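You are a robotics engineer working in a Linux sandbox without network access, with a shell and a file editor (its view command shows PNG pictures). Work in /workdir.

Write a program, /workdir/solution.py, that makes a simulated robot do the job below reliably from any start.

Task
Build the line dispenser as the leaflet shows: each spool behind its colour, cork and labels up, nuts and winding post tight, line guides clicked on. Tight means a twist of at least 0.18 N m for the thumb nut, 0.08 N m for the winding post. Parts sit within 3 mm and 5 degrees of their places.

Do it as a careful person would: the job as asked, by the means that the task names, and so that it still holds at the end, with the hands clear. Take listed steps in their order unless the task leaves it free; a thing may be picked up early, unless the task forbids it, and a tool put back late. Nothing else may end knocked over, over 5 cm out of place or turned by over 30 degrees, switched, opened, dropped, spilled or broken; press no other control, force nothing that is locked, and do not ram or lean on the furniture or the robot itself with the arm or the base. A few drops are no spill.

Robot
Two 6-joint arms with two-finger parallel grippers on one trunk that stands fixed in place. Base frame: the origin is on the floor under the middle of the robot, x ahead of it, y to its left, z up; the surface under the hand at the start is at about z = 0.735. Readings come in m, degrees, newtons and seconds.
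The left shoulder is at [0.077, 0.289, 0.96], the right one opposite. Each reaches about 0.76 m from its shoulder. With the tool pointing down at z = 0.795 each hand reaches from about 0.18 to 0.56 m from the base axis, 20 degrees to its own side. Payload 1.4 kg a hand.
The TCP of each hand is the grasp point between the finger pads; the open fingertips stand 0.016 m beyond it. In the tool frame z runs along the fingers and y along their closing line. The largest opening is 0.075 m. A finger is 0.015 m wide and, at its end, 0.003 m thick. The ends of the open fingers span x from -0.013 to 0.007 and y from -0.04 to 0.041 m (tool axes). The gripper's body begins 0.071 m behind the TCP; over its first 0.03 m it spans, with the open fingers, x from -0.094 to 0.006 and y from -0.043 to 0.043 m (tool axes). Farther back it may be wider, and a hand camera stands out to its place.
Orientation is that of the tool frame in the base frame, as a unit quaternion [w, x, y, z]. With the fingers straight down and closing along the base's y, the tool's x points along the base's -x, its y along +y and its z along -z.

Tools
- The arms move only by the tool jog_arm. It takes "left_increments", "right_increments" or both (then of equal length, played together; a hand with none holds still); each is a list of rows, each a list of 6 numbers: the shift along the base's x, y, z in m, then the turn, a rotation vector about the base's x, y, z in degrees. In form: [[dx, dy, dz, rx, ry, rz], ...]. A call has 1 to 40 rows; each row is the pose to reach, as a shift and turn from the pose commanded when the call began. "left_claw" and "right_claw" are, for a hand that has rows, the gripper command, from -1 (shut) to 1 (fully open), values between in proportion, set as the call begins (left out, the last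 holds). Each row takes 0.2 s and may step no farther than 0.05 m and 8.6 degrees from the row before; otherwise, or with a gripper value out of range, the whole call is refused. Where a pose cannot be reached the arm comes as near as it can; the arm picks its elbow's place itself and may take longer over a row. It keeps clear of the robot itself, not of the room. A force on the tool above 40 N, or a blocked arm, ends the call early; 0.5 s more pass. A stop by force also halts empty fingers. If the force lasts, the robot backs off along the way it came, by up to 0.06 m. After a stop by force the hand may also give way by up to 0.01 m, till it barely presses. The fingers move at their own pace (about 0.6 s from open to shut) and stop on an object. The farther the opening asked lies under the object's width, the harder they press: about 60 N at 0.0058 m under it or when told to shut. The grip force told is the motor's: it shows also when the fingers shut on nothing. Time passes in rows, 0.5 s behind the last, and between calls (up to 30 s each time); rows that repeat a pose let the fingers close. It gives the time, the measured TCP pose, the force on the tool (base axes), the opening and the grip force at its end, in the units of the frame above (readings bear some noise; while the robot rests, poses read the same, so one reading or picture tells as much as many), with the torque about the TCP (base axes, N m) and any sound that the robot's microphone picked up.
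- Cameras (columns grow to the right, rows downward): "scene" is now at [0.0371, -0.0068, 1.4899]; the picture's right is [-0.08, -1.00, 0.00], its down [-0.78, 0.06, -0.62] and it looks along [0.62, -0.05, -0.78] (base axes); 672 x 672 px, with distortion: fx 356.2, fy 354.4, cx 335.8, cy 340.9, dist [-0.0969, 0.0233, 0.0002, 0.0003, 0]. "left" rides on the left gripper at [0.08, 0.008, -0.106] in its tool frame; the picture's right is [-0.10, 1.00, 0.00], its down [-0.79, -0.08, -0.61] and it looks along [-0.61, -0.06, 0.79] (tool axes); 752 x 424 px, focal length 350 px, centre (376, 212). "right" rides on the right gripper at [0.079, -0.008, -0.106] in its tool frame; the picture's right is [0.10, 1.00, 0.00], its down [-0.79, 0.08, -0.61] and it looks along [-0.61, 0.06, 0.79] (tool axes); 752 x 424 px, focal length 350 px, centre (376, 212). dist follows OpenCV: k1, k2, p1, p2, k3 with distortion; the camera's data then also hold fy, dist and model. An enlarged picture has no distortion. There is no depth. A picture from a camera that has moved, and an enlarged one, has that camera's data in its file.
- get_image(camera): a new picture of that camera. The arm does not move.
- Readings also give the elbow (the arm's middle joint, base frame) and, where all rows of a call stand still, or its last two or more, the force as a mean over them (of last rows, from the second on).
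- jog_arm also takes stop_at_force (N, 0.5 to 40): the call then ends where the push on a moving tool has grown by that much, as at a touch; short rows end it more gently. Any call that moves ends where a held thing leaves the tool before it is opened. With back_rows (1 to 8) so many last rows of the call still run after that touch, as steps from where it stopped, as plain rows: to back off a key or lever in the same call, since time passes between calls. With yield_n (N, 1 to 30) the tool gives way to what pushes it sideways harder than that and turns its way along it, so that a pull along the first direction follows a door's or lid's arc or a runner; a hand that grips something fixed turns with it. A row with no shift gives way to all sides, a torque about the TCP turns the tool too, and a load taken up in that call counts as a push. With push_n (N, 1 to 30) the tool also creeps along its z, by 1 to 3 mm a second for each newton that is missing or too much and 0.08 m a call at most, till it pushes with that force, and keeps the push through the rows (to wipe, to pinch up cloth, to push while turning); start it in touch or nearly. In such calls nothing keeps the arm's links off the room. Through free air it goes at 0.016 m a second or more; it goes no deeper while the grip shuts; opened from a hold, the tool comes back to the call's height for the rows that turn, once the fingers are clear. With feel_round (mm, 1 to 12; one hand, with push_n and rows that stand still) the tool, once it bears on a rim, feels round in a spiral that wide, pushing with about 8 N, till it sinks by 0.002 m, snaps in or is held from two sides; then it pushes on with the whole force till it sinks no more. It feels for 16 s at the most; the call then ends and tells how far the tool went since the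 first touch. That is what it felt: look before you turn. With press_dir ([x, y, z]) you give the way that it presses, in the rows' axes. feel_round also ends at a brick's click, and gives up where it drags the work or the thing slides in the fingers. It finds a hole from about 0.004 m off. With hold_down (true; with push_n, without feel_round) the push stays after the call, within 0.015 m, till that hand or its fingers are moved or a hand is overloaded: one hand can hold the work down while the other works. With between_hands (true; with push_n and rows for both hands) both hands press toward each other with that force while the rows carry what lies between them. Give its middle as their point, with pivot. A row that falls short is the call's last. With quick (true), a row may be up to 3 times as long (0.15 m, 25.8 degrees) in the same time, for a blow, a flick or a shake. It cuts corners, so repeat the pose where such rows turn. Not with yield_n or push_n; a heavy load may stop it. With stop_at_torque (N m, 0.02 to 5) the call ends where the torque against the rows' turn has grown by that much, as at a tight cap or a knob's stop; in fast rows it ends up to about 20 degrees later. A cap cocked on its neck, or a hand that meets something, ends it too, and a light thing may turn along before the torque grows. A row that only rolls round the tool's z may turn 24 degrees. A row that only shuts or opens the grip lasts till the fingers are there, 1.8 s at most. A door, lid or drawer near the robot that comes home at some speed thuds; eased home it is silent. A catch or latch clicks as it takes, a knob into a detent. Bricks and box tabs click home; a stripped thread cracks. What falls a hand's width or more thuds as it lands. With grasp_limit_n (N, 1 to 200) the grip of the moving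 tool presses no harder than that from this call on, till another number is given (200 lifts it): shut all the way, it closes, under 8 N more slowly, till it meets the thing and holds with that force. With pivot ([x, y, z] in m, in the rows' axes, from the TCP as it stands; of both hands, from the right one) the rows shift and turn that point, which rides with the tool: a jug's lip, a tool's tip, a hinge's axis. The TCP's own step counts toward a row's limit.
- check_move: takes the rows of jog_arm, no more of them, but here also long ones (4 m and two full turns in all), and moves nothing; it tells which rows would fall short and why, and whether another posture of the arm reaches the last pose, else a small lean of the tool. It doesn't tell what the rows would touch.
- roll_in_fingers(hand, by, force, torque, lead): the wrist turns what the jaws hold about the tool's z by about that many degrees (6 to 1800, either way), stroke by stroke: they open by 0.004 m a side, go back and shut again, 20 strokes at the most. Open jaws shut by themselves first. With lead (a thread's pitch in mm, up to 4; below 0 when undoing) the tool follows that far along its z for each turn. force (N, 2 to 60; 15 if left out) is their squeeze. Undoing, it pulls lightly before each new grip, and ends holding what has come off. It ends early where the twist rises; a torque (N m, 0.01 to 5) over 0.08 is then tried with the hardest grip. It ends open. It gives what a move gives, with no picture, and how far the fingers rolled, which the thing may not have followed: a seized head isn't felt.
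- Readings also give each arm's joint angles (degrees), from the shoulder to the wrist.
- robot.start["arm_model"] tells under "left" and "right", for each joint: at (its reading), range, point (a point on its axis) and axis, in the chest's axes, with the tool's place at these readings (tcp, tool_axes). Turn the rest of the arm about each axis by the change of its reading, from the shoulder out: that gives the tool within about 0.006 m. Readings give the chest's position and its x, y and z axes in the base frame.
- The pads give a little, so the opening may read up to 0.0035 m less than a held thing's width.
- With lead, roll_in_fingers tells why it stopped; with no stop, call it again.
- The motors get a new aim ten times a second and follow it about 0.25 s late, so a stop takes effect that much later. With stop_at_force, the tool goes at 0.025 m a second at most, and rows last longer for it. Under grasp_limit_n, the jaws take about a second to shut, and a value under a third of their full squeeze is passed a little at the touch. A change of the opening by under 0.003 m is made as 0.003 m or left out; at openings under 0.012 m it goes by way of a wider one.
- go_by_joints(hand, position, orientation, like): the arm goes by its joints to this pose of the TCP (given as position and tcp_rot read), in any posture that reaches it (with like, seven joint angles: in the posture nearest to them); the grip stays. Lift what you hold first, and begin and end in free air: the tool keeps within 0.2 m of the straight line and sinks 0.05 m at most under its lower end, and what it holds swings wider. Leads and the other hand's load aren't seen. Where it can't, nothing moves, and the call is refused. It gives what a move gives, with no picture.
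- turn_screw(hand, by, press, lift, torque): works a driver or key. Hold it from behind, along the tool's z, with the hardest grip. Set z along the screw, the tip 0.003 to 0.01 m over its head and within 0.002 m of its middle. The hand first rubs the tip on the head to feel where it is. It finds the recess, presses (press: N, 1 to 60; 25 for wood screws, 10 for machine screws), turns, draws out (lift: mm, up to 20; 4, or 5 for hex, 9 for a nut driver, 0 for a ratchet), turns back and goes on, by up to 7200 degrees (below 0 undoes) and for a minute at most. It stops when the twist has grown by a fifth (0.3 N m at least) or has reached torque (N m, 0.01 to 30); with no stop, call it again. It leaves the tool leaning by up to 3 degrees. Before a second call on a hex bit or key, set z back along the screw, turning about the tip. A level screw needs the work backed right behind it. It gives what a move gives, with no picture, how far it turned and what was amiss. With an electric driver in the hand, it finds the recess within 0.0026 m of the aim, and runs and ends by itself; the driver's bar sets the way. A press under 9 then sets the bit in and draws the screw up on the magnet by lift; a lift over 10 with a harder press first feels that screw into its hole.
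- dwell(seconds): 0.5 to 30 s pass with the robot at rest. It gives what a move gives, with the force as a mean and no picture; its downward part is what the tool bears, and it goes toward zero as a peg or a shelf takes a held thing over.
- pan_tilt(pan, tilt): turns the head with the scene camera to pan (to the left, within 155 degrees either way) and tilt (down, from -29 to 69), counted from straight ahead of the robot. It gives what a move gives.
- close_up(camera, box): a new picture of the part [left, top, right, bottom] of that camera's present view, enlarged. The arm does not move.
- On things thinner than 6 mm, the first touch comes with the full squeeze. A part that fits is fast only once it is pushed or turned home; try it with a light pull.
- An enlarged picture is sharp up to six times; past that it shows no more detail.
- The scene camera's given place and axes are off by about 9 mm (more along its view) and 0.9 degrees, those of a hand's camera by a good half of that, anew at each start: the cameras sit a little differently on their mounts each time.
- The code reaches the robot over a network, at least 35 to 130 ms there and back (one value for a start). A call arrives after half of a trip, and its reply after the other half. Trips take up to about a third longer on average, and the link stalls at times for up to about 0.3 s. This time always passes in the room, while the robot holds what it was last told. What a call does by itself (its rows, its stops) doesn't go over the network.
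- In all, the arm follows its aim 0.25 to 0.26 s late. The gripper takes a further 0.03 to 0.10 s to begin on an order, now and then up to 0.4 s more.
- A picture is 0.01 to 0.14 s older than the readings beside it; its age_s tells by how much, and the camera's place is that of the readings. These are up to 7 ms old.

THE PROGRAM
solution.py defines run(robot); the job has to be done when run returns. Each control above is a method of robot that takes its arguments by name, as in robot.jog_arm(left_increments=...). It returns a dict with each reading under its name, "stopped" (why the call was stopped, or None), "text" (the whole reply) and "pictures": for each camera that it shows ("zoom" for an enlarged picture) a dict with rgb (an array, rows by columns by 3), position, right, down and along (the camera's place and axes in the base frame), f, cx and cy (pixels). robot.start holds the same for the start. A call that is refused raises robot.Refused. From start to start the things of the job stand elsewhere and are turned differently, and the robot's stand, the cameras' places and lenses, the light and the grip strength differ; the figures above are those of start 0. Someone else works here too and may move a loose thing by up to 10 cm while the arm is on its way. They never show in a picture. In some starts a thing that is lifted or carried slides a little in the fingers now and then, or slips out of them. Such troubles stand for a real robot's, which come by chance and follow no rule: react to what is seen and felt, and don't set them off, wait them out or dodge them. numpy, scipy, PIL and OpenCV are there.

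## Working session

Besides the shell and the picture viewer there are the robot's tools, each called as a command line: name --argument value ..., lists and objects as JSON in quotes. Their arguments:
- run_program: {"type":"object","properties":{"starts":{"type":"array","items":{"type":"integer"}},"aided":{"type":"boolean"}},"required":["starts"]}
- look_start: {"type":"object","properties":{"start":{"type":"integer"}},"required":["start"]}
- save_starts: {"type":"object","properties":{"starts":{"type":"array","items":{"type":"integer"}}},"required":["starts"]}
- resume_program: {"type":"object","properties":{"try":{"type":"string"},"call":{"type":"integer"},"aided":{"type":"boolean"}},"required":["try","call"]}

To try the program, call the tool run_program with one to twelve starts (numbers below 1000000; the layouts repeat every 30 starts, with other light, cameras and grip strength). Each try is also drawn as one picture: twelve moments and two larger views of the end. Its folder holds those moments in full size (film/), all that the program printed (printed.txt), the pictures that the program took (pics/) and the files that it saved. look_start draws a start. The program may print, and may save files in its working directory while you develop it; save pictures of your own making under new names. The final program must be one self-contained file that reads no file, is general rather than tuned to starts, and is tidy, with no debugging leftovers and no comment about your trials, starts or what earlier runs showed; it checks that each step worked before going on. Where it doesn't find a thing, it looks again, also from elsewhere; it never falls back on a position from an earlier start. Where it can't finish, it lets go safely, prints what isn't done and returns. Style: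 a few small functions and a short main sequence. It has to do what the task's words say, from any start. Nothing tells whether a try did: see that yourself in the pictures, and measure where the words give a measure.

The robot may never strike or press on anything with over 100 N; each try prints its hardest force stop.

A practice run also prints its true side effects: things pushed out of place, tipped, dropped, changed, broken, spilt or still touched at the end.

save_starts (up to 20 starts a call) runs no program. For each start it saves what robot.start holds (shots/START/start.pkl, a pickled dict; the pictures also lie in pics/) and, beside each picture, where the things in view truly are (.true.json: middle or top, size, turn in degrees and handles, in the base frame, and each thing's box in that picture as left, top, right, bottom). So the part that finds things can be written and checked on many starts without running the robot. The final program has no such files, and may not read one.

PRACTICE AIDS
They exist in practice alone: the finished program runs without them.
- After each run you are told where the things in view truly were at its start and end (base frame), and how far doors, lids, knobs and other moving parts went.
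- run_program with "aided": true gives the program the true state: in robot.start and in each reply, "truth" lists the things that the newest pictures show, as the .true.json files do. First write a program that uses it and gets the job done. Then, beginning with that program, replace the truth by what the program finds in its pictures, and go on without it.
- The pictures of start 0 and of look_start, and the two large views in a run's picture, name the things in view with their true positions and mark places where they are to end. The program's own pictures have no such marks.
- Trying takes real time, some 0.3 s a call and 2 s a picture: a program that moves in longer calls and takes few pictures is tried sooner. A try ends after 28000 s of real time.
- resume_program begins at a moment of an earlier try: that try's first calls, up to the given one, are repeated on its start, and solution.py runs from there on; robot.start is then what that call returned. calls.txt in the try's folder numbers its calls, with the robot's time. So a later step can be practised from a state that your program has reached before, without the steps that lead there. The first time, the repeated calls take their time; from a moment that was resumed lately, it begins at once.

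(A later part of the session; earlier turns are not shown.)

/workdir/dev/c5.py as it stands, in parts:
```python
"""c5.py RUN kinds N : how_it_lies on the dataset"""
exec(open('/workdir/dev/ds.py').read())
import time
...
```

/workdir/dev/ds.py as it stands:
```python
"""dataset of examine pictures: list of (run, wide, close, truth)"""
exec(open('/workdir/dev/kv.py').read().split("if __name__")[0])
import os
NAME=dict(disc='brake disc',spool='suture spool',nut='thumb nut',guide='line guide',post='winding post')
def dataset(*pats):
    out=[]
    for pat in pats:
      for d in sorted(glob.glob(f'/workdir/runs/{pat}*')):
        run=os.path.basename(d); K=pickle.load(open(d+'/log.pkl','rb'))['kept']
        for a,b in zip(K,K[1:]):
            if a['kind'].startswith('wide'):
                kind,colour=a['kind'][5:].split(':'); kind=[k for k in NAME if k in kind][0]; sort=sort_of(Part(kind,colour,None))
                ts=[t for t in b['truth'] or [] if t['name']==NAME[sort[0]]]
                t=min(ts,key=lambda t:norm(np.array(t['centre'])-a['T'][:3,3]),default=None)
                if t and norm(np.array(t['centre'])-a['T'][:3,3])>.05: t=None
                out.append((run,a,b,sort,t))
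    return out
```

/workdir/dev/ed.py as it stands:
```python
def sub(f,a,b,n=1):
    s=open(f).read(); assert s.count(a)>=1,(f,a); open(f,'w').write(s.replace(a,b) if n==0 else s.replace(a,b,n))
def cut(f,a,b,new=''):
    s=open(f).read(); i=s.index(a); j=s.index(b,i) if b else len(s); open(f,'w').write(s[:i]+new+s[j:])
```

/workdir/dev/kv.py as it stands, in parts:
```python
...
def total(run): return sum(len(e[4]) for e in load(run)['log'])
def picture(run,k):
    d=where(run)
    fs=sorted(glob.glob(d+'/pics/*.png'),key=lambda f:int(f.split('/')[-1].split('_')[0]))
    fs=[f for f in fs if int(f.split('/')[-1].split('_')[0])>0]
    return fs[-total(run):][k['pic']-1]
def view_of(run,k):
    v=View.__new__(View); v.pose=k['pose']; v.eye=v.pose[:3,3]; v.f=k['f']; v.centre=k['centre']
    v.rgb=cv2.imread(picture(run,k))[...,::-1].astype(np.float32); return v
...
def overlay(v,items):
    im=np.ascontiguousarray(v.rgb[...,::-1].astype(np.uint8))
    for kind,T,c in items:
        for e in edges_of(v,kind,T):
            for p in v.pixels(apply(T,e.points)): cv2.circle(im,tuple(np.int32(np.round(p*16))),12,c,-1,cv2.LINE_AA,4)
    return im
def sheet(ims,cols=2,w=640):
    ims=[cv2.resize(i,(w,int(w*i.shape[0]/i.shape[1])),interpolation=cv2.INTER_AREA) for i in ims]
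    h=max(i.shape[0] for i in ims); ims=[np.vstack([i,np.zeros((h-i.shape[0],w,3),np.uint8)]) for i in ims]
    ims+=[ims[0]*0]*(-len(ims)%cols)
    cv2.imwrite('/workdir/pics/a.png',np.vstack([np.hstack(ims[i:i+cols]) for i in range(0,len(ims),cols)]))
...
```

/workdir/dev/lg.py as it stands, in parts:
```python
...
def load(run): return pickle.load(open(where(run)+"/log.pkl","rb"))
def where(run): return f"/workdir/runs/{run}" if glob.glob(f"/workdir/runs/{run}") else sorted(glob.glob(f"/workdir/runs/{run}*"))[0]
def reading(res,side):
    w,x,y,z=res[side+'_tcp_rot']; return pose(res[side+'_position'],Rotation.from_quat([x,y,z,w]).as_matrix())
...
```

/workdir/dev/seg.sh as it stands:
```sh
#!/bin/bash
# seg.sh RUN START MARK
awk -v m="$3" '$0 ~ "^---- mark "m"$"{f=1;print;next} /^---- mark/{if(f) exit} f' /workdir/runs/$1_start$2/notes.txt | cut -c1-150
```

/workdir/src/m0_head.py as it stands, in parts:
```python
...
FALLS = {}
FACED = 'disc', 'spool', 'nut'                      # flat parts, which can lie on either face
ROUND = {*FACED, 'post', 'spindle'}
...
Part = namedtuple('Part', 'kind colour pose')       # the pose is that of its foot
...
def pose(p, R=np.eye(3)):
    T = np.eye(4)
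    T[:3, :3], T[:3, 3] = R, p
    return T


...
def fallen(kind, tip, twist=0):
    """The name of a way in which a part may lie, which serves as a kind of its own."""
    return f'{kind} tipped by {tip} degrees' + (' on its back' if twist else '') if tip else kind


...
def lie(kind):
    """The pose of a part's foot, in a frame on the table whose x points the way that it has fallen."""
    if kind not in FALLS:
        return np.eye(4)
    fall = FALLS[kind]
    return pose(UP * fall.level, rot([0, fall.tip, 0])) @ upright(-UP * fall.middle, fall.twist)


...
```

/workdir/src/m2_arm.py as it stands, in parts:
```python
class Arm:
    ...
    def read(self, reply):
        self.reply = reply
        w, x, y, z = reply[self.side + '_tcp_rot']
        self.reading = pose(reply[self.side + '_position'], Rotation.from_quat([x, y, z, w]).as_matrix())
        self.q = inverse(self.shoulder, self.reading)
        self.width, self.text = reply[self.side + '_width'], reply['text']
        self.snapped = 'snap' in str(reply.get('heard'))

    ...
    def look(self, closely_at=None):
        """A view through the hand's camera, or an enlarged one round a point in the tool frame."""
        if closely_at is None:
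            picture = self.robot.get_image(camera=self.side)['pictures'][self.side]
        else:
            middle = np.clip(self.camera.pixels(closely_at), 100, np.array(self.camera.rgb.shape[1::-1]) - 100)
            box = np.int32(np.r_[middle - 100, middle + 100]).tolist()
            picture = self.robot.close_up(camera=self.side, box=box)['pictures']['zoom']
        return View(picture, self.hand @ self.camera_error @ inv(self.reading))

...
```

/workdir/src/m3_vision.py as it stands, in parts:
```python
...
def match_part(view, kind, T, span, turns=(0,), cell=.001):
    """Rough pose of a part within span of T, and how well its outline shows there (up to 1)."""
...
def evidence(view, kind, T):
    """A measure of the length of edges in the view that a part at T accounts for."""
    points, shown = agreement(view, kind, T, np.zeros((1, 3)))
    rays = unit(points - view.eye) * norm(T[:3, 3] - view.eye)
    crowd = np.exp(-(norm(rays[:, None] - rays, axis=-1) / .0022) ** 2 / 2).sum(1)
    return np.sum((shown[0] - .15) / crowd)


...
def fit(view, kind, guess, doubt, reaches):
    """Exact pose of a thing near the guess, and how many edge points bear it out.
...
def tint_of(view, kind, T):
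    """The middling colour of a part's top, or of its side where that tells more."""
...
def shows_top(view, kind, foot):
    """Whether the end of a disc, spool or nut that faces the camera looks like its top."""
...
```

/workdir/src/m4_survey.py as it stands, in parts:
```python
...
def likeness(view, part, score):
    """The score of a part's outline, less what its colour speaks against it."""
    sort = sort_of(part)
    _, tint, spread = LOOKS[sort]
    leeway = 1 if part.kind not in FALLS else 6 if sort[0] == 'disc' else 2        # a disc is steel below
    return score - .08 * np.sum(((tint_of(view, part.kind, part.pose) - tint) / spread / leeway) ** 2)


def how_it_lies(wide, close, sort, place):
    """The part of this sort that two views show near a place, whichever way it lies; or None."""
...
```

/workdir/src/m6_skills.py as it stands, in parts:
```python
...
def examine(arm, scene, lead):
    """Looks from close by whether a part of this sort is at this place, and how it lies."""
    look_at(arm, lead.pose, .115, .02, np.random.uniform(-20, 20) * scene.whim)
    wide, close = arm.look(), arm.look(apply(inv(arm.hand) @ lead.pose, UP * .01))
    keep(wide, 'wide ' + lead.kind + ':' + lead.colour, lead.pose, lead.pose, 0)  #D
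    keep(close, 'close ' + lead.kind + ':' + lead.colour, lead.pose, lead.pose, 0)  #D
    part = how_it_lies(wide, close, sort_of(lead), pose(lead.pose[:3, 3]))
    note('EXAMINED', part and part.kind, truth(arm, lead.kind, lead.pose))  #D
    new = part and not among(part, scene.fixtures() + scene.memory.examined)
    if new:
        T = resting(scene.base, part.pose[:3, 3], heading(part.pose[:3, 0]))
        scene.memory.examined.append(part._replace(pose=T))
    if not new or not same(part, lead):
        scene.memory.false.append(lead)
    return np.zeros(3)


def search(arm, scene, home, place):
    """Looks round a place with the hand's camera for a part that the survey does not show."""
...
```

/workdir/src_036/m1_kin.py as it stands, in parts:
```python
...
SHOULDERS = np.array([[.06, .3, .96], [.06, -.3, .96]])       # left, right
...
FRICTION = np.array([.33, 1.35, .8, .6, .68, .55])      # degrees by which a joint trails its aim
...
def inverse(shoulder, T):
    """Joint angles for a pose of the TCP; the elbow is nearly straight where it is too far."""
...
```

```bash
cd /workdir; cat dev/lg.py; cat > dev/lagv.py <<'E'
exec(open('/workdir/dev/lg.py').read())
run=sys.argv[1]; L=load(run)
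ms=sorted(L['marks']); lo,hi=int(sys.argv[2]),int(sys.argv[3])
for m in ms:
    if lo<=m<=hi:
        S=pickle.loads(L['marks'][m]); print(m,*[(a['side'][0],np.round(a['lag']/FRICTION,1),np.round((a['aim']-a['reading'])[:3,3]*1e3,1)) for a in S['arms'][1:]])
E
python dev/lagv.py 038_start17 0 720; python dev/lagv.py 038_start7 400 700; python dev/lagv.py 038_start1 1200 1600
```

```text
import pickle,numpy as np,glob,sys
np.set_printoptions(precision=2,suppress=True,linewidth=200)
exec(''.join(l for f in sorted(glob.glob('/workdir/src/m[0-9]_*.py')) for l in open(f) if not l.rstrip().endswith('#D')))
def load(run): return pickle.load(open(where(run)+"/log.pkl","rb"))
def where(run): return f"/workdir/runs/{run}" if glob.glob(f"/workdir/runs/{run}") else sorted(glob.glob(f"/workdir/runs/{run}*"))[0]
def reading(res,side):
    w,x,y,z=res[side+'_tcp_rot']; return pose(res[side+'_position'],Rotation.from_quat([x,y,z,w]).as_matrix())
def arm_of(L,mark,i):
    a=Arm.__new__(Arm); a.__dict__.update(pickle.loads(L['marks'][mark])['arms'][i]); c=View.__new__(View); c.__dict__.update(a.camera); a.camera=c; return a
def _old():
    a=Arm.__new__(Arm); a.__dict__.update(pickle.loads(L['marks'][mark])['arms'][i]); return a
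3 ('r', array([1., 1., 1., 1., 1., 1.]), array([ 0. , -0.1,  0. ]))
17 ('r', array([1., 1., 1., 1., 1., 1.]), array([-1.5,  0.5,  0.8]))
31 ('r', array([1., 1., 1., 1., 1., 1.]), array([ 7.5,  2.9, -1.3]))
53 ('r', array([1., 1., 1., 1., 1., 1.]), array([-2.5,  5. ,  0.4]))
70 ('r', array([1., 1., 1., 1., 1., 1.]), array([-2.5,  5. ,  0.4]))
76 ('r', array([1., 1., 1., 1., 1., 1.]), array([-2.5,  5. ,  0.4]))
97 ('r', array([1., 1., 1., 1., 1., 1.]), array([-2.5,  5. ,  0.4]))
125 ('r', array([1., 1., 1., 1., 1., 1.]), array([-2.5,  5. ,  0.4]))
150 ('r', array([1.1, 1. , 1. , 1.3, 1.1, 1.2]), array([ 2.9,  3.3, 10.8]))
177 ('r', array([1.1, 1. , 1. , 1.3, 1.1, 1.2]), array([-1.7,  5.6,  0.9]))
205 ('r', array([1.1, 1. , 1. , 1.3, 1.1, 1.2]), array([-1.7,  5.6,  0.9]))
229 ('r', array([1.1, 1. , 1. , 1.3, 1.1, 1.2]), array([-1.7,  5.6,  0.9]))
259 ('r', array([1.1, 1. , 1. , 1.3, 1.1, 1.2]), array([-1.7,  5.6,  0.9]))
275 ('r', array([1.1, 1. , 1. , 1.3, 1.1, 1.2]), array([-1.7,  5.6,  0.9]))
292 ('r', array([1.1, 1. , 1. , 1.3, 1.1, 1.2]), array([-1.7,  5.6,  0.9]))
298 ('r', array([1.1, 1. , 1. , 1.3, 1.1, 1.2]), array([-1.7,  5.6,  0.9]))
314 ('r', array([1.1, 1. , 1. , 1.3, 1.1, 1.2]), array([-1.7,  5.6,  0.9]))
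331 ('r', array([1.1, 1. , 1. , 1.3, 1.1, 1.2]), array([-1.7,  5.6,  0.9]))
337 ('r', array([1.1, 1. , 1. , 1.3, 1.1, 1.2]), array([-1.7,  5.6,  0.9]))
365 ('r', array([1.1, 1. , 1. , 1.3, 1.1, 1.2]), array([-1.7,  5.6,  0.9]))
384 ('r', array([1.1, 1. , 1. , 1.3, 1.1, 1.2]), array([-1.7,  5.6,  0.9]))
390 ('r', array([1.1, 1. , 1. , 1.3, 1.1, 1.2]), array([-1.7,  5.6,  0.9]))
414 ('r', array([1.1, 1. , 1. , 1.3, 1.1, 1.2]), array([-1.7,  5.6,  0.9]))
442 ('r', array([1.1, 1. , 1. , 1.3, 1.1, 1.2]), array([-1.7,  5.6,  0.9]))
459 ('r', array([1.1, 1. , 1. , 1.3, 1.1, 1.2]), array([-1.7,  5.6,  0.9]))
476 ('r', array([1.1, 1. , 1. , 1.3, 1.1, 1.2]), array([ 1.1,  4.9, -1.2]))
482 ('r', array([1.1, 1. , 1. , 1.3, 1.1, 1.2]), array([-3.1,  9. ,  2.2]))
510 ('r', array([1.1, 1. , 1. , 1.3, 1.1, 1.2]), array([-3.1,  9. ,  2.2]))
549 ('r', array([ 1.8,  3. , -1. , -1. ,  0.5,  2.7]), array([ 1.8,  2.2, 16.5]))
566 ('r', array([ 1.8,  3. , -1. , -1. ,  0.5,  2.7]), array([-1.1,  5. ,  0.6]))
572 ('r', array([ 1.8,  3. , -1. , -1. ,  0.5,  2.7]), array([-1.1,  5. ,  0.6]))
602 ('r', array([0.9, 1. , 0.7, 0.9, 0.7, 1.1]), array([0.1, 0.3, 0.2]))
709 ('r', array([0.9, 1. , 0.7, 0.9, 0.7, 1.1]), array([-4.4,  3.8, -0.1]))
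401 ('r', array([1., 1., 1., 1., 1., 1.]), array([-2.8,  8.5,  2.2]))
442 ('r', array([ 1.5,  1.5, -1. , -1. ,  0.7,  1.3]), array([3. , 4.8, 5.7]))
549 ('r', array([ 1.5,  1.5, -1. , -1. ,  0.7,  1.3]), array([-1.5,  8. ,  1.2]))
597 ('r', array([ 1.3,  1.1, -0.4, -0. ,  0.7,  1.8]), array([ 1.4,  0.3, 12.1]))
614 ('r', array([ 1.3,  1.1, -0.4, -0. ,  0.7,  1.8]), array([ 0.4,  0.3, -5.4]))
620 ('r', array([ 1.3,  1.1, -0.4, -0. ,  0.7,  1.8]), array([ 7.6, -1.7, -3.3]))
641 ('r', array([1.2, 1. , 0.4, 0.4, 0.9, 1. ]), array([ 2.7,  0.8, 13.9]))
658 ('r', array([1.2, 1. , 0.4, 0.4, 0.9, 1. ]), array([ 1.4,  0.6, -3.9]))
664 ('r', array([1.2, 1. , 0.4, 0.4, 0.9, 1. ]), array([ 6.8,  0.2, -3.4]))
690 ('r', array([1. , 0.9, 0.2, 0.3, 0.9, 0.9]), array([6.4, 0.3, 7.5]))
1207 ('r', array([ 1.3,  1.4, -0.9, -1. ,  0.7,  1. ]), array([-0.2,  9.8,  7.7]))
1224 ('r', array([ 1.3,  1.4, -0.9, -1. ,  0.7,  1. ]), array([-0.2,  9.8,  7.7]))
1230 ('r', array([ 1.3,  1.4, -0.9, -1. ,  0.7,  1. ]), array([ 3.4,  7.2, -0.1]))
1236 ('r', array([ 1.3,  1.4, -0.9, -1. ,  0.7,  1. ]), array([4.6, 3.7, 2.4]))
1250 ('r', array([ 1.3,  1.4, -0.9, -1. ,  0.7,  1. ]), array([0.3, 9.8, 9.1]))
1277 ('r', array([ 2.2,  1.1, -0.6, -0.7, -0.6,  2.6]), array([ 7.8, 10.3, 14.6]))
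1283 ('r', array([ 2.2,  1.1, -0.6, -0.7, -0.6,  2.6]), array([6. , 8.5, 2.4]))
1291 ('r', array([ 2.2,  1.1, -0.6, -0.7, -0.6,  2.6]), array([ 4.7, 13.2,  3.6]))
1297 ('r', array([ 2.2,  1.1, -0.6, -0.7, -0.6,  2.6]), array([6. , 6.6, 5.5]))
1303 ('r', array([ 2.2,  1.1, -0.6, -0.7, -0.6,  2.6]), array([6.2, 8.8, 2.1]))
1309 ('r', array([ 2.2,  1.1, -0.6, -0.7, -0.6,  2.6]), array([ 5.4, 10.5,  4.5]))
1339 ('r', array([ 2.2,  1.1, -0.6, -0.7, -0.6,  2.6]), array([ 0.6, 11.6,  8.5]))
1364 ('r', array([ 1. ,  1.7,  1. , -1. , -0.8,  2.6]), array([ 2.4,  7.3, 11.9]))
1370 ('r', array([ 1. ,  1.7,  1. , -1. , -0.8,  2.6]), array([7.9, 8.4, 1.4]))
1378 ('r', array([ 1. ,  1.7,  1. , -1. , -0.8,  2.6]), array([1.1, 8.3, 6.4]))
1384 ('r', array([ 1. ,  1.7,  1. , -1. , -0.8,  2.6]), array([ 6.4, 11.8,  2.1]))
1417 ('r', array([ 1. ,  1.7,  1. , -1. , -0.8,  2.6]), array([-1.7,  8.6,  6.1]))
1468 ('r', array([ 1.7,  2. , -0.2, -0.1,  0.8,  1.9]), array([ 4.4, -0.5, 14.2]))
1485 ('r', array([ 1.7,  2. , -0.2, -0.1,  0.8,  1.9]), array([-1.6,  4.2, -0.3]))
1491 ('r', array([ 1.7,  2. , -0.2, -0.1,  0.8,  1.9]), array([ 8.1,  0.6, -4.8]))
1497 ('r', array([ 1.7,  2. , -0.2, -0.1,  0.8,  1.9]), array([ 6.9, -0.6,  0.7]))
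1528 ('r', array([1.4, 1. , 0.5, 0.7, 0.9, 1.1]), array([ 0.3,  0.3, -0.3]))
```

```bash
cd /workdir/runs; for a in "12 500" "12 922" "12 1120" "19 447" "19 933" "7 1488"; do echo "=== $a"; ../dev/seg.sh 038 $a | grep -v creep | tail -5; done
```

```text
=== 12 500
base 51 [401.07  73.61] -123.37 lean [2.63 2.19] sag -3.66
nut score 0.73 87 moved [-0.89  0.29  0.24] [ 0.   -0.36 -0.01]
held [ 0.09 -0.03 20.1 ] w 0.027 T [0.466, 0.146, 0.822] tilt 2
down [ 321.7  -157.47  733.85] T [0.323, -0.153, 0.743] tilt 0
MISS the base is not where it was
=== 12 922
base 65 [401.41  72.65] -123.17 lean [2.62 1.88] sag -3.07
nut score 0.72 85 moved [-0.49  0.53  0.94] [ 0.39 -0.4  -0.02]
held [ 0.28  0.34 19.3 ] w 0.0267 T [0.467, 0.145, 0.825] tilt 2
down [ 322.5  -132.92  735.16] T [0.325, -0.129, 0.743] tilt 2
MISS the base is not where it was
=== 12 1120
base 43 [400.62  72.91] -123.16 lean [2.51 1.85] sag -3.02
nut score 0.64 83 moved [-0.22  0.56 -0.36] [-0.09 -0.41 -0.01]
held [-0.84  0.44 19.61] w 0.0267 T [0.469, 0.136, 0.836] tilt 2
down [455.85  10.32 733.2 ] T [0.455, 0.012, 0.743] tilt 1
MISS the base is not where it was
=== 19 447
shut 0.0519 [-1.61  0.57  0.28]
base 160 [354.86 -59.16] 132.96 lean [-0.08 -7.19] sag -8.99
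spool score 0.24 60 moved [3.51 7.63 5.54] [ 0.3   0.09 -0.01]
down [411.04   0.75 731.99] T [0.408, 0.017, 0.76] tilt 30
MISS the spool is not where it was
=== 19 933
nut tipped by 150 degrees score 0.45 58 moved [  6.87   5.08 -11.55] [ 0.09 -0.02 13.97]
  off [-5.75 -5.18 10.37] [  0.02  -0.07 -13.92]
nut tipped by 150 degrees score 0.32 42 moved [ 7.96  6.74 -4.82] [ 0.71 -0.87  6.75]
nut tipped by 150 degrees score 0.52 45 moved [ 9.85  9.22 -8.87] [ 0.08 -0.45 -8.74]
MISS the picture does not agree with the readings
=== 7 1488
guide tipped by 70 degrees score 0.38 73 moved [ 0.68 -2.46 -4.77] [ 0.37 -0.49 13.02]
  off [8.   0.95 8.04] [ 0.02 -1.88  0.04]
guide tipped by 70 degrees score 0.37 73 moved [-0.1  -3.07 -8.58] [ 0.91 -0.59 12.25]
guide tipped by 70 degrees score 0.44 83 moved [-1.78 -1.67 -7.32] [-0.24  0.57 13.78]
MISS the picture does not agree with the readings
```

```bash
cd /workdir; python dev/kv.py 038_start12 515-527 kind=base cols=3 w=500
```

```text
2
```

View /workdir/pics/a.png

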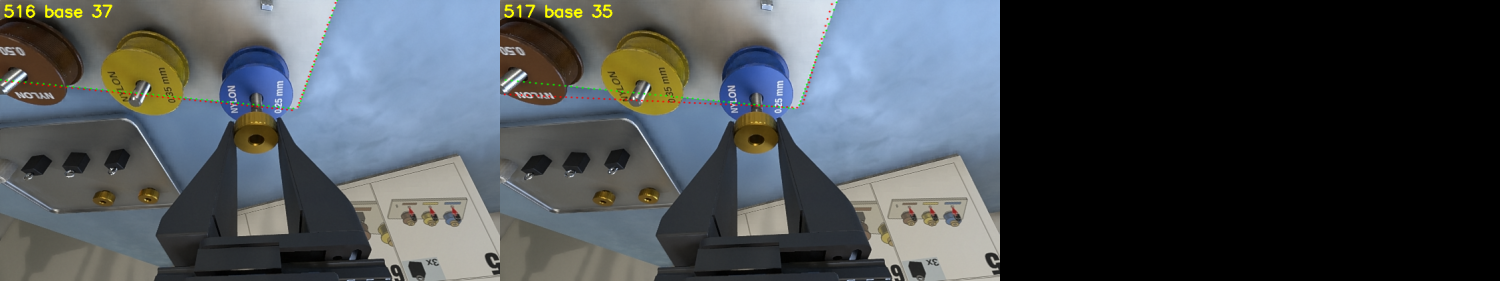

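```bash
cd /workdir/runs; for s in 12 7 17 23 14 1 19; do echo "== $s"; grep EXAMINED 038_start$s/notes.txt | sed -E 's/ tipped by /:/; s/ degrees//; s/ on its back/b/; s/EXAMINED //; s/T \[[^]]*\] tilt /\//' | tr -d ' ' | uniq -c | awk '{printf "%s%s ", $2, ($1>1? "x"$1:"")} END{print ""}'; done; grep -h "^base" 03[368]*/notes.txt | sed -E 's/.*lean \[ *([-0-9.]+) +([-0-9.]+) *\] sag ([-0-9.]+)/\1 \2 \3/' | awk '{n=sqrt($1*$1+$2*$2); h[int(n)]++; s[int($3/3+10)-10]++} END{for(k in h) printf "lean %d:%d  ",k,h[k]; print ""; for(k in s) printf "sag %d:%d  ",k*3,s[k]}'
```

```text
== 12
None/0x4 post/0 disc/0 disc:140/0 disc/0 disc:150/0 None/0 disc:150/0 nut:20/0x7 nut/0 nut:20/0x3 nut/0 nut:20/0x3 nut/0 nut:60/53 nut/0 nut:160/0 nut/0 nut:20/0x3 nut:40/40 nut:20/0x2 nut/0 nut:180/180 nut/0x3 nut:20/0x6 None/0x13 nut:60/0 nut:20/0x4 None/0x13 nut:20/0x5 nut/0 nut:180/180 nut/0 
== 7
spool/0 nut/0x2 nut:100/90 nut:90/90 nut/0 nut:180/180x4 nut:180Tnonex3 nut:180/180 nut:180Tnonex2 nut/0 guide:70/0 guide:90b/90x6 guide/0 post:100/97x3 None/97x5 post:100/97x5 None/97x2 post:100/97x2 None/97x10 post:100/97x2 None/97x3 post:100/97 None/97 post:100/97 None/97x4 post:100/97x2 None/97 post:90/97 None/97x3 post:100/97 post:110/97 post:100/97x2 post:90/97 post:110/97 None/97x8 post:100/97 
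== 17
disc/0 spool/0x4 nut:180/180x6 nut:180Tnone nut:40/40 nut/0 guide/0 guide:90b/93 guide/0x2 guide:90b/90x2 guide/0 
== 23
disc/0x3 disc:180/180 None/90 disc:100/90x2 disc:180/180x2 disc:80/90 disc:180/180 disc:180Tnonex3 disc:180/180 disc:180Tnone disc:180/180x2 None/0 disc:110/0 disc:180Tnonex3 disc:180/180x2 None/0 disc:110/0 disc:180/180x2 
== 14
disc/0x2 disc:20/17 disc/0x2 spool:20/19 spool/0 nut:180/180 nut:20/0 nut/0x3 post/0 
== 1
disc/0x4 nut/0 nut:20/0 None/0 nut/0x3 guide/0 guide:90b/90 guide/0 guide:90b/90 guide/0x4 None/0 guide/0 guide:90b/90 guide:100b/90 None/0 guide/0 guide:90b/90x2 guide/0 None/0 guide/0x2 post/0x2 
== 19
disc/0x2 spool/0x5 nut:150/40 nut:40/40 nut:50/41 nut/0 nut:180/180 nut/0 nut:160/0x2 None/0x2 nut/0x2 guide:100b/90 guide:90b/90x2 guide/0x2 post/0 None/0 post/0 None/0 
lean 0:384  lean 1:533  lean 2:511  lean 3:361  lean 4:68  lean 5:93  lean 6:42  lean 7:16  
sag 0:701  sag -12:14  sag -3:902  sag 9:10  sag -9:54  sag -6:232  sag -15:8  sag 6:17  sag 3:70  
```

```bash
cd /workdir; cat dev/c5.py; cat > dev/ex.py <<'E'
"""ex.py RUN lo hi [n] : close examine pictures"""
exec(open('/workdir/dev/ds.py').read())
ims=[]; lo,hi=int(sys.argv[2]),int(sys.argv[3])
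for run,a,b,sort,t in dataset(sys.argv[1]):
    if run==sys.argv[1] and lo<=a['call']<=hi and len(ims)<int(sys.argv[4]):
        v=view_of(run,b); w=view_of(run,a); p=how_it_lies(w,v,sort,pose(a['T'][:3,3]))
        im=overlay(v,[(p.kind,p.pose,(0,255,0))] if p else [])
        cv2.putText(im,f"{a['call']} {p and p.kind[:20]} T{t and t['tilt']}",(5,25),0,.8,(0,255,255),2); ims.append(im)
sheet(ims,3,500)
E
OMP_NUM_THREADS=2 python dev/ex.py 038_start12 540 680 3
```

```text
"""c5.py RUN kinds N : how_it_lies on the dataset"""
exec(open('/workdir/dev/ds.py').read())
import time
from multiprocessing import Pool
def work(e):
    i,(run,a,b,sort,t)=e; t0=time.time(); wide,close=view_of(run,a),view_of(run,b); P=a['T'].copy(); P[:3,:3]=np.eye(3)
    base=[x for x in b['truth'] if x['name']=='dispenser base']
    if base and off_base(upright([*base[0]['centre'][:2],BASE_TOP],base[0]['yaw']),P[:3,3])<0: P[2,3]=BASE_TOP
    p=how_it_lies(wide,close,sort,P)
    return i,p and tuple(p),p and likeness(close,p,match_part(close,p.kind,p.pose,0)[0]),time.time()-t0
if __name__=='__main__':
    D=dataset(sys.argv[1]); c=Counter(); S=[]; skip=int(sys.argv[4]) if len(sys.argv)>4 else 0
    for i,d in enumerate(D):
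        if d[3][0] not in sys.argv[2].split(','): continue
        k=(d[3][0],d[4] and round(d[4]['tilt']/10)); c[k]+=1
        if skip<c[k]<=int(sys.argv[3]) or (skip and c[k]<=skip and d[4] and d[4]['tilt'] not in(0,180) and k!=('guide',9) and k[0]!='post'): S.append((i,d))
    with Pool(2) as p: R=p.map(work,S,1)
    ims=[]; sc=[]
    for i,p,s,_ in R:
        run,a,b,sort,t=D[i]; p=p and Part(*p); tip=p and (FALLS[p.kind].tip if p.kind in FALLS else 0)
        ok=(not t and not p) or (t and p and abs(tip-t['tilt'])<=16 and norm((apply(p.pose@lie(p.kind),UP*KINDS[sort[0]].height/2)-t['centre'])[:2])<.016)
        if ok and p: sc.append((round(float(s),2),sort[0],t['tilt']))
        if not ok:
            print(i,run,sort,t and t['tilt'],p and p.kind,s); v=view_of(run,b); im=overlay(v,[(p.kind,p.pose,(0,255,0))] if p else [])
            x,y=np.int32(np.clip(v.pixels(np.array(t['centre']) if t else a['T'][:3,3]),150,np.array(im.shape[1::-1])-150)); im=im[y-150:y+150,x-150:x+150].copy(); cv2.putText(im,f"{i} {t and t['tilt']} {tip}",(5,25),0,.8,(0,0,255),2); ims.append(im)
    print(len(R),'time',np.mean([r[3] for r in R]),'lowest',sorted(sc)[:10])
    if ims: sheet(ims,6,250)
```

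View /workdir/pics/a.png

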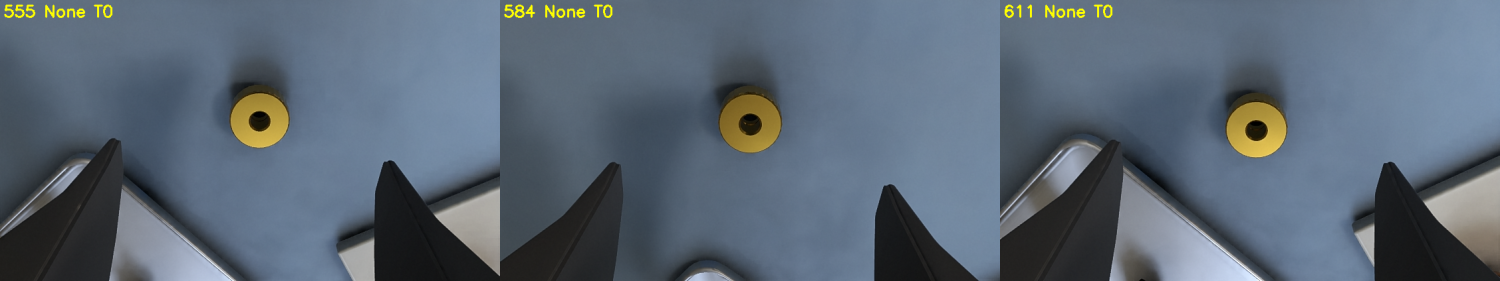

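```bash
cd /workdir; cat > dev/ex2.py <<'E'
"""ex2.py RUN call... : the candidates of one examine"""
exec(open('/workdir/dev/ds.py').read())
for run,a,b,sort,t in dataset(sys.argv[1]):
    if run==sys.argv[1] and str(a['call']) in sys.argv[2:]:
        close=view_of(run,b); wide=view_of(run,a); place=pose(a['T'][:3,3]); print(a['call'],sort,t and (t['centre'],t['tilt']),place[:3,3],close.f,wide.f)
        rough, found = [], []
        for kind in [sort[0]] + [name for name, fall in FALLS.items() if fall.kind == sort[0]]:
            for sector in (0,) if kind in ROUND else range(0, 360, 96):
                T = match_part(wide, kind, place, .028, range(sector, sector + 96, 12), .002)[1]
                T = match_part(wide, kind, T, .002, (-4, 0, 4))[1]
                rough.append((evidence(wide, kind, T), kind, T))
        for i,(e0, kind, T) in enumerate(sorted(rough, key=lambda entry: -entry[0])):
            if i>=28 and kind!=sort[0]: continue
            T = match_part(close, kind, T, .003, range(-6, 7, 3), .0006)[1]
            T = fit(close, kind, T, [.003, .003, .005, .1, .1, .1], (8, 5, 3))[0]
            foot, part = T @ lie(kind), Part(kind, sort[1], T)
            found.append((round(evidence(close, kind, T),1),i,kind,round(likeness(close, part, 1),2),round(match_part(close,kind,T,0)[0],2),np.round(tint_of(close,kind,T),2),round(np.degrees(np.arccos(foot[2,2]))),np.round(T[:3,3]*1e3),sort[0] in FACED and shows_top(close, sort[0], foot)))
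        found.sort(key=lambda f:-f[0]*f[3])
        for f in found[:4]+[f for f in found[4:] if f[2]==sort[0]]: print('  ',*f)
E
OMP_NUM_THREADS=2 python dev/ex2.py 038_start12 555 584; dev/seg.sh 038 12 551 | head; grep -A3 -B3 -m2 "EXAMINED nut" runs/038_start12/notes.txt | cut -c1-150; ls runs/038_start12/pics | wc -l; ls runs/038_start12/pics | tail -3
```

```text
555 ('nut', '') ([0.323, -0.153, 0.743], 0) [ 0.33 -0.15  0.73] 741.5 349.8
   3.3 24 nut tipped by 50 degrees 0.99 0.31 [-0.41  0.31  0.9 ] 50 [ 316. -152.  736.] True
   -2.9 30 nut -1.04 0.06 [ 0.04 -0.   -0.01] 4 [ 342. -128.  731.] True
   1.5 22 nut tipped by 60 degrees 0.89 0.19 [-0.74  0.21  0.47] 62 [ 316. -154.  731.] False
   -1.9 19 nut tipped by 40 degrees 0.49 0.05 [ 0.06 -0.   -0.01] 34 [ 338. -125.  733.] True
584 ('nut', '') ([0.295, -0.227, 0.743], 0) [ 0.3  -0.22  0.73] 741.5 349.8
   -3.9 50 nut -0.95 -0.01 [-0.04  0.    0.  ] 2 [ 309. -221.  733.] True
   -2.3 23 nut tipped by 70 degrees 0.51 0.02 [-0.13 -0.    0.  ] 72 [ 312. -234.  738.] True
   -2.4 27 nut tipped by 80 degrees 0.49 0.03 [-0.25 -0.02 -0.01] 79 [ 308. -239.  734.] True
   -2.6 22 nut tipped by 120 degrees 0.52 0.03 [-0.05  0.01  0.  ] 119 [ 309. -237.  736.] True
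  face nut 0.22 1.0
  face nut 0.23 1.0
LIES nut tipped by 20 degrees 0.88 67.11
EXAMINED nut tipped by 20 degrees T [0.323, -0.153, 0.743] tilt 0
---- mark 555
SCENE -0.35 [399.  78.] -124.0 7 of 7 offset [-6.53  1.85 -0.  ] t=923.6 call=558 pics=220
MOVE turn_up right nut tipped by 20 degrees  [ 323.26 -142.81] 67 tilt 20 to [ 300. -220.]
--
  face nut 0.17 0.95
  face nut 0.08 1.0
LIES nut tipped by 20 degrees 0.9 81.08
EXAMINED nut tipped by 20 degrees T [0.295, -0.227, 0.743] tilt 0
---- mark 584
SCENE -0.35 [399.  78.] -124.0 7 of 7 offset [-8.02  1.4   0.  ] t=972.6 call=587 pics=230
MOVE turn_up right nut tipped by 20 degrees  [ 295.47 -219.64] 81 tilt 20 to [ 340. -140.]
1762
991_zoom.png
999_left.json
999_left.png
```

```bash
cd /workdir; ls runs/038_start12/pics/*.png | sed 's/.*\///' | sort -n | sed -n '1,8p;215,224p' | tr '\n' ' '; python - <<'E'
exec(open('/workdir/dev/ds.py').read())
L=load('038_start12'); print(total('038_start12'))
for k in L['kept']:
    if 552<=k['call']<=555: print(k['kind'],k['pic'],k['call'],k['f'],picture('038_start12',k))
E
```

```text
000_left.png 000_right.png 000_scene.png 007_zoom.png 008_zoom.png 012_left.png 014_left.png 016_left.png 595_left.png 597_left.png 598_zoom.png 600_zoom.png 601_zoom.png 603_right.png 604_zoom.png 606_zoom.png 607_zoom.png 609_right.png 878
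wide nut: 218 555 349.8 /workdir/runs/038_start12/pics/604_zoom.png
close nut: 218 555 741.5 /workdir/runs/038_start12/pics/604_zoom.png
```

```bash
cd /workdir; python - <<'E'
exec(open('/workdir/dev/ed.py').read())
sub('dev/ds.py',"                kind,colour=a","                a['pic']=b['pic']-1\n                kind,colour=a")
E
OMP_NUM_THREADS=2 python dev/ex2.py 038_start12 555 584 611;  OMP_NUM_THREADS=2 python dev/ex.py 038_start12 540 680 3
```

```text
555 ('nut', '') ([0.323, -0.153, 0.743], 0) [ 0.33 -0.15  0.73] 741.5 349.8
   19.7 1 nut tipped by 20 degrees 0.98 0.9 [-0.05  0.32  0.97] 4 [ 323. -143.  725.] True
   17.7 4 nut tipped by 20 degrees 0.98 0.8 [-0.08  0.31  0.97] 12 [ 319. -148.  736.] True
   19.1 0 nut 0.89 0.9 [0.06 0.31 0.97] 4 [ 321. -147.  728.] True
   15.3 17 nut tipped by 60 degrees 0.97 0.71 [0.09 0.3  0.95] 48 [ 322. -145.  725.] True
584 ('nut', '') ([0.295, -0.227, 0.743], 0) [ 0.3  -0.22  0.73] 741.5 349.8
   19.7 4 nut tipped by 20 degrees 0.99 0.91 [-0.24  0.35  1.  ] 4 [ 295. -220.  734.] True
   18.8 1 nut tipped by 20 degrees 0.99 0.88 [-0.23  0.34  1.  ] 4 [ 296. -226.  732.] True
   18.9 0 nut 0.96 0.89 [-0.14  0.34  1.  ] 4 [ 294. -224.  738.] True
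   16.5 3 nut tipped by 30 degrees 0.99 0.87 [-0.16  0.34  0.99] 22 [ 297. -222.  729.] True
611 ('nut', '') ([0.342, -0.148, 0.743], 0) [ 0.35 -0.14  0.73] 741.5 349.8
   20.2 7 nut tipped by 20 degrees 0.98 0.92 [-0.07  0.31  0.98] 4 [ 342. -137.  732.] True
   19.8 1 nut tipped by 20 degrees 0.98 0.91 [-0.06  0.31  0.97] 3 [ 342. -144.  731.] True
   19.3 0 nut 0.88 0.9 [0.08 0.3  0.97] 4 [ 341. -141.  735.] True
   15.6 6 nut tipped by 40 degrees 0.97 0.73 [0.1  0.3  0.95] 47 [ 348. -138.  729.] True
```

View /workdir/pics/a.png

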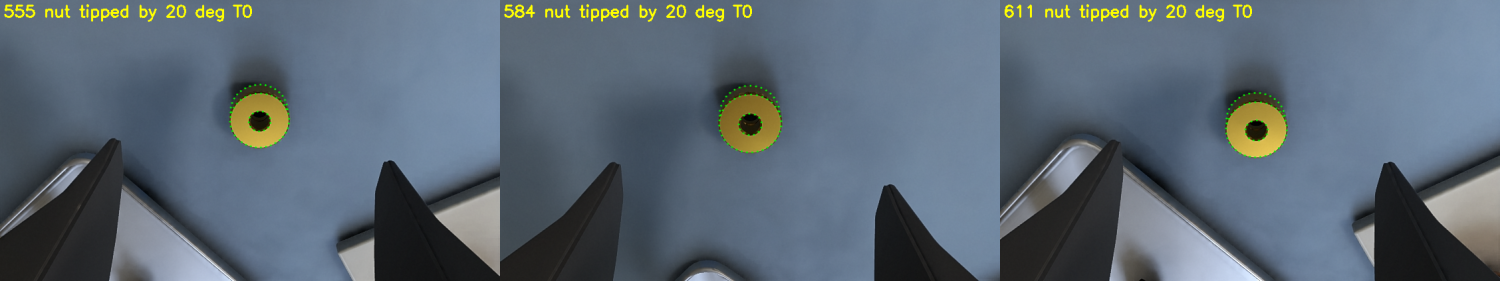

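```bash
cd /workdir; for a in "17 845" "17 925" "7 1019" "7 1181" "7 1830" "23 372" "23 459"; do echo "=== $a"; dev/seg.sh 038 $a | grep -E "MOVE|creep|score" | cut -c1-130 | sed -n '1p;3p;$p'; done; cat > dev/at.py <<'E'
"""at.py RUN call... : the last picture taken at or before each call"""
exec(open('/workdir/dev/ds.py').read())
ims=[]
for s in sys.argv[2:]:
    st,c=s.split(':'); run=f'{sys.argv[1]}_start{st}'
    fs=[f for f in glob.glob(where(run)+'/pics/*.png')]; i=0; last=None
    for n,name,kw,res,p in load(run)['log']:
        i+=len(p)
        if n<=int(c) and p and kw.get('camera')!='scene' and name=='get_image': last=i
    im=cv2.imread(picture(run,dict(pic=last))); cv2.putText(im,s,(5,25),0,.8,(0,255,255),2); ims.append(im)
sheet(ims,3,500)
E
python dev/at.py 038 17:864 17:944 7:1040 7:1200 7:1850 23:390
```

```text
=== 17 845
MOVE turn_up left nut tipped by 180 degrees  [434.67  59.  ] 57 tilt 42 to [460. 160.]
nut tipped by 180 degrees score 0.92 83 moved [-1.43  2.27  1.28] [-0.08 -1.18 -0.02]
  creep [-1.27 -0.46  8.2 ]
=== 17 925
MOVE turn_up left nut tipped by 180 degrees  [435.12  59.22] 57 tilt 42 to [460. 160.]
nut tipped by 180 degrees score 0.9 82 moved [-2.07  2.26  1.38] [-0.42 -1.15 -0.  ]
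  creep [-0.31  0.32  8.3 ]
=== 7 1019
MOVE turn_up right nut tipped by 180 degrees  [ 445.53 -348.4 ] -97 tilt 42 to [ 440. -440.]
nut tipped by 180 degrees score 0.9 80 moved [ 2.06  0.05 -1.19] [-0.02 -1.15 -0.  ]
  creep [ 0.25 -0.59  8.27]
=== 7 1181
MOVE turn_up right nut tipped by 180 degrees  [ 472.22 -413.7 ] -105 tilt 42 to [ 400. -460.]
nut tipped by 180 degrees score 0.94 86 moved [ 1.38 -0.12 -1.31] [-0.02 -1.08  0.  ]
  creep [ 0.4  -1.08  8.65]
=== 7 1830
MOVE shift_part right post tipped by 100 degrees  [ 333.33 -280.87] 84 tilt 0 to [ 300. -380.]
post tipped by 100 degrees score 0.62 99 moved [-0.89  0.76 -1.03] [ 0.8  -0.08  0.41]
  creep [-2.22 -0.41 12.25]
=== 23 372
MOVE turn_up left disc tipped by 90 degrees  [442.57 348.98] -84 tilt 42 to [360. 320.]
disc tipped by 90 degrees score 0.63 60 moved [-1.04 -0.99 -1.89] [0.83 0.1  0.37]
  creep [-4.85  1.96  8.12]
=== 23 459
MOVE turn_up left disc tipped by 180 degrees  [304.94 276.56] 60 tilt 42 to [320. 360.]
disc tipped by 180 degrees score 0.96 63 moved [ 1.53  0.12 -0.6 ] [ 0.47 -0.31 -0.  ]
  creep [-1.32 -0.2   8.11]
```

View /workdir/pics/a.png

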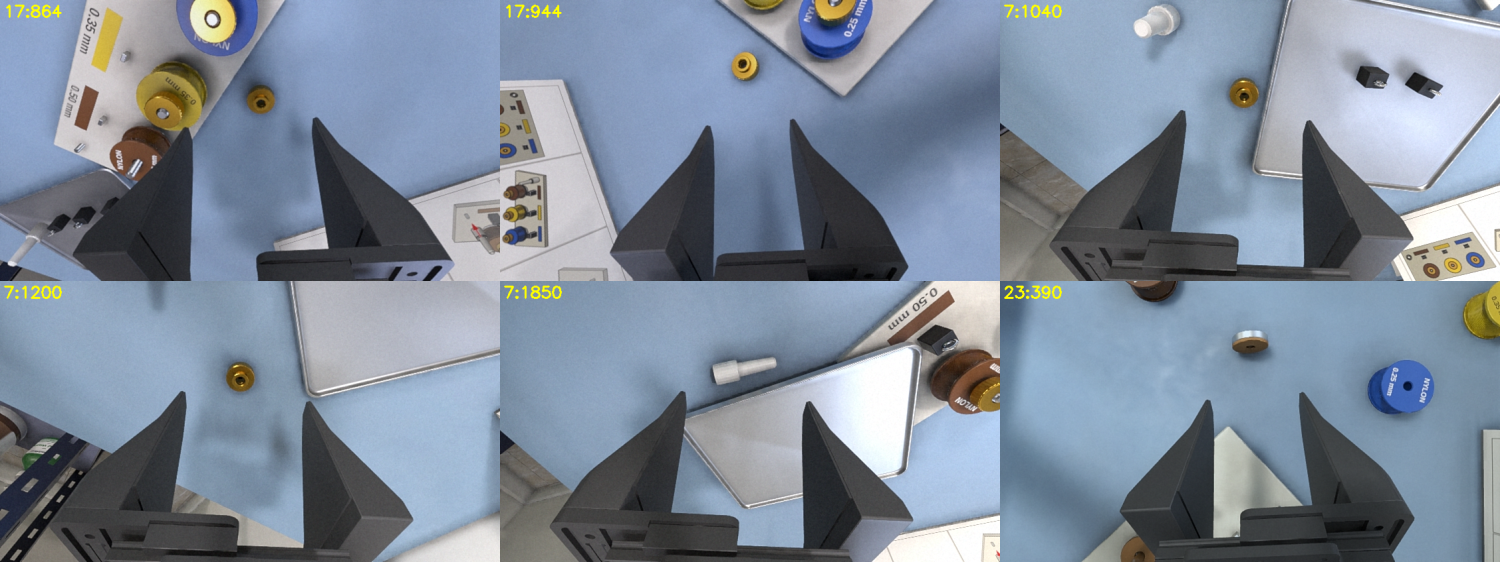

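```bash
cd /workdir; cat > dev/tu.py <<'E'
exec(open('/workdir/dev/lg.py').read())
import re
for d in sorted(glob.glob(f'/workdir/runs/{sys.argv[1]}*')):
    run=d.split('/')[-1]; L=load(run); log={e[0]:e for e in L['log']}
    for seg in open(d+'/notes.txt').read().split('---- mark ')[1:]:
        m=re.search(r'MOVE turn_up (\w+) (\w+) tipped by (\d+).*tilt (\d+)',seg)
        if not m or int(m[4])<30: continue
        n=int(seg.split()[0]); side=m[1]
        cr=re.findall(r'creep \[(.*?)\]',seg); cr=[round(float(c.split()[2]),1) for c in cr]
        es=[log[k] for k in range(n+4,n+22) if k in log and side+'_position' in log[k][3]]
        e=min(es,key=lambda e:e[3][side+'_position'][2]); T=reading(e[3],side); q=inverse(SHOULDERS[int(side=='right')],T)
        print(run[9:],n,side,m[2],m[3],m[4],'xz',round(T[2,0],2),'z',round(T[2,3]*1e3),cr,np.round(q),e[3][side+'_wrist_force'],(re.findall('MISS (.{20})',seg) or [''])[0])
E
python dev/tu.py 038
```

```text
1 1022 right guide 90 36 xz -0.57 z 748 [25.6, -1.1, -1.3, -1.3] [ 32.  51.  89.  11. -21. -31.] [-1.5, -1.3, 6.1] 
1 1236 left guide 90 42 xz 0.66 z 764 [31.4, 6.2, 6.3] [-57.  65.  72.  38. -41. 100.] [-4.3, 6.8, 6.8] something is in the 
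1 1339 right guide 90 42 xz -0.66 z 746 [25.4, -1.9, -1.9, -1.9] [ 35.  41. 117. -19.   7.   8.] [-1.6, -1.1, 4.5] 
12 189 left disc 140 40 xz -0.64 z 779 [] [ 59.  64.  59.  22. -21. -31.] [0.9, 0.8, 1.1] the picture does not
12 228 left disc 150 42 xz -0.67 z 778 [36.5, 6.6, 6.7] [ 60.  60.  68.  13. -19. -27.] [1.0, -0.4, 1.3] something is in the 
12 258 left disc 150 42 xz -0.67 z 778 [35.4, 14.1, 14.1] [ 65.  54.  80.   5. -14. -20.] [0.9, -0.9, 2.0] something is in the 
12 1548 right nut 180 42 xz 0.62 z 755 [29.8, -0.5, -0.5, -0.5] [ 36.  63.  81.  72.  16. -18.] [-3.2, -3.0, 3.4] 
12 1574 right nut 90 36 xz -0.62 z 760 [36.6, -2.3, 1.3, 1.3] [ 11.  15. 157. -23. -25. -39.] [1.2, -0.6, 2.1] 
12 2095 right nut 60 36 xz -0.52 z 824 [] [  39.   70.   32.   78.  -33. -111.] [-2.8, -2.4, -0.4] the nut tipped by 60
12 2324 right nut 180 42 xz 0.65 z 759 [27.4, 0.1, 0.1, 0.1] [ 59.  46. 118.  39.  35. -49.] [-1.1, -1.4, 7.5] 
12 2348 right nut 90 42 xz 0.65 z 754 [39.8, 1.8, 1.9, 1.9] [ -4.  45. 123.  34. -35.  51.] [-1.1, -1.6, 3.4] 
17 845 left nut 180 42 xz 0.71 z 767 [26.9, 8.4, 8.2] [-14.  74.  56.  69.  42. -64.] [-3.1, 1.4, 6.2] something is in the 
17 865 left nut 180 42 xz 0.71 z 767 [26.1, 8.1, 8.0] [-14.  74.  56.  69.  42. -64.] [1.1, 1.2, 6.1] something is in the 
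17 885 left nut 180 42 xz 0.71 z 766 [27.9, 7.5, 7.2] [-14.  74.  56.  68.  42. -64.] [-2.1, 1.6, 6.0] something is in the 
17 905 left nut 180 42 xz 0.71 z 766 [26.9, 7.2, 8.3] [-14.  74.  56.  69.  42. -64.] [-8.8, 0.9, 4.9] something is in the 
17 925 left nut 180 42 xz 0.71 z 767 [30.7, 8.3, 8.3] [-14.  74.  56.  69.  42. -64.] [-8.0, 2.0, 6.4] something is in the 
17 967 left nut 180 36 xz -0.72 z 754 [28.4, -0.5, -0.5, -0.5] [-16.  31. 141. -39.   3.  -1.] [-1.8, -0.2, 5.2] 
17 1470 left guide 90 42 xz -0.66 z 756 [31.9, 0.3, 0.3, 0.3] [-62.  53.  88.  -2.   7.   3.] [0.2, -1.3, 2.5] 
19 1064 right nut 180 42 xz -0.6 z 740 [27.5, 2.6, 2.5, 2.5] [ 11.  32. 132.  -9. -28. -40.] [0.1, -0.7, 1.8] DROPPED nut tipped b
19 1447 right guide 90 42 xz -0.71 z 754 [28.4, -0.6, -0.6, -0.6] [ 26.  24. 142.  19.  45.  91.] [0.0, 0.3, 2.0] 
23 344 left disc 180 42 xz -0.67 z 754 [19.5, -1.5, -1.3, 0.1] [  1.  24. 148. -31.  19.  20.] [-2.0, -0.8, 5.1] 
23 372 left disc 90 42 xz 0.66 z 768 [44.0, 8.4, 8.1] [-16.  58.  86.  55. -37.  61.] [-4.9, 0.1, 6.9] something is in the 
23 432 left disc 100 36 xz 0.61 z 764 [42.8, -0.3, 0.3, -0.7] [ 31.  49. 104.  43.  34. -62.] [0.7, -1.7, -0.3] DROPPED disc tipped 
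23 459 left disc 180 42 xz 0.68 z 760 [23.8, 8.1, 8.1] [ 19.  53. 105.  57.  27. -31.] [-4.2, -1.2, 6.7] something is in the 
23 481 left disc 180 36 xz 0.58 z 751 [21.5, -0.1, -0.1, -0.1] [ 10.  54.  99.  59.  16. -20.] [-0.6, -2.1, 3.4] 
23 588 left disc 180 42 xz 0.69 z 764 [21.8, 9.8, 9.4] [ 35.  73.  58.  66.  41. -65.] [2.2, 2.2, 8.1] something is in the 
23 650 left disc 180 42 xz -0.68 z 754 [19.4, 0.8, 0.8, 0.6] [ 19.  40. 115. -16.  17.  19.] [0.5, -0.3, 2.1] 
23 816 left disc 180 42 xz 0.67 z 760 [22.4, 5.4, 5.5, 5.1] [ 37.  63.  79.  54.  40. -61.] [0.6, 0.4, 4.8] 
23 976 left disc 180 42 xz 0.67 z 760 [24.2, 6.5, 5.7, 5.6] [ 34.  68.  68.  59.  40. -64.] [-2.1, -0.2, 4.9] 
24 1096 right guide 90 36 xz -0.6 z 754 [27.8, -1.8, -0.9, -0.9] [ -2.  33. 120.  36.  36. 106.] [-0.6, -0.4, 1.1] 
7 951 right nut 90 42 xz -0.75 z 758 [33.7, 0.0, 0.0, 0.0] [-36.  27. 149. -41. -20. -20.] [-1.9, -0.1, 5.1] 
7 1019 right nut 180 42 xz 0.67 z 759 [28.5, 8.6, 8.3] [-28.  60.  87.  51. -39.  63.] [-0.5, -2.5, 9.3] something is in the 
7 1041 right nut 180 42 xz 0.68 z 760 [29.2, 9.3, 9.0] [-28.  60.  86.  52. -39.  63.] [-1.4, -1.1, 9.0] something is in the 
7 1061 right nut 180 42 xz 0.67 z 759 [27.9, 8.5, 8.5] [-28.  60.  87.  51. -39.  63.] [-5.7, 1.6, 7.0] something is in the 
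7 1101 right nut 180 42 xz 0.67 z 760 [30.9, 8.8, 9.3] [-34.  57.  91.  49. -39.  62.] [-5.5, 2.6, 6.3] something is in the 
7 1181 right nut 180 42 xz 0.67 z 760 [30.2, 8.8, 8.7] [-35.  66.  72.  58. -39.  65.] [-3.5, 1.8, 6.7] something is in the 
7 1201 right nut 180 42 xz -0.67 z 754 [28.1, 0.3, 0.3, 0.3] [-24.  37. 119.  -8. -30. -40.] [-1.4, 0.4, 2.7] 
```

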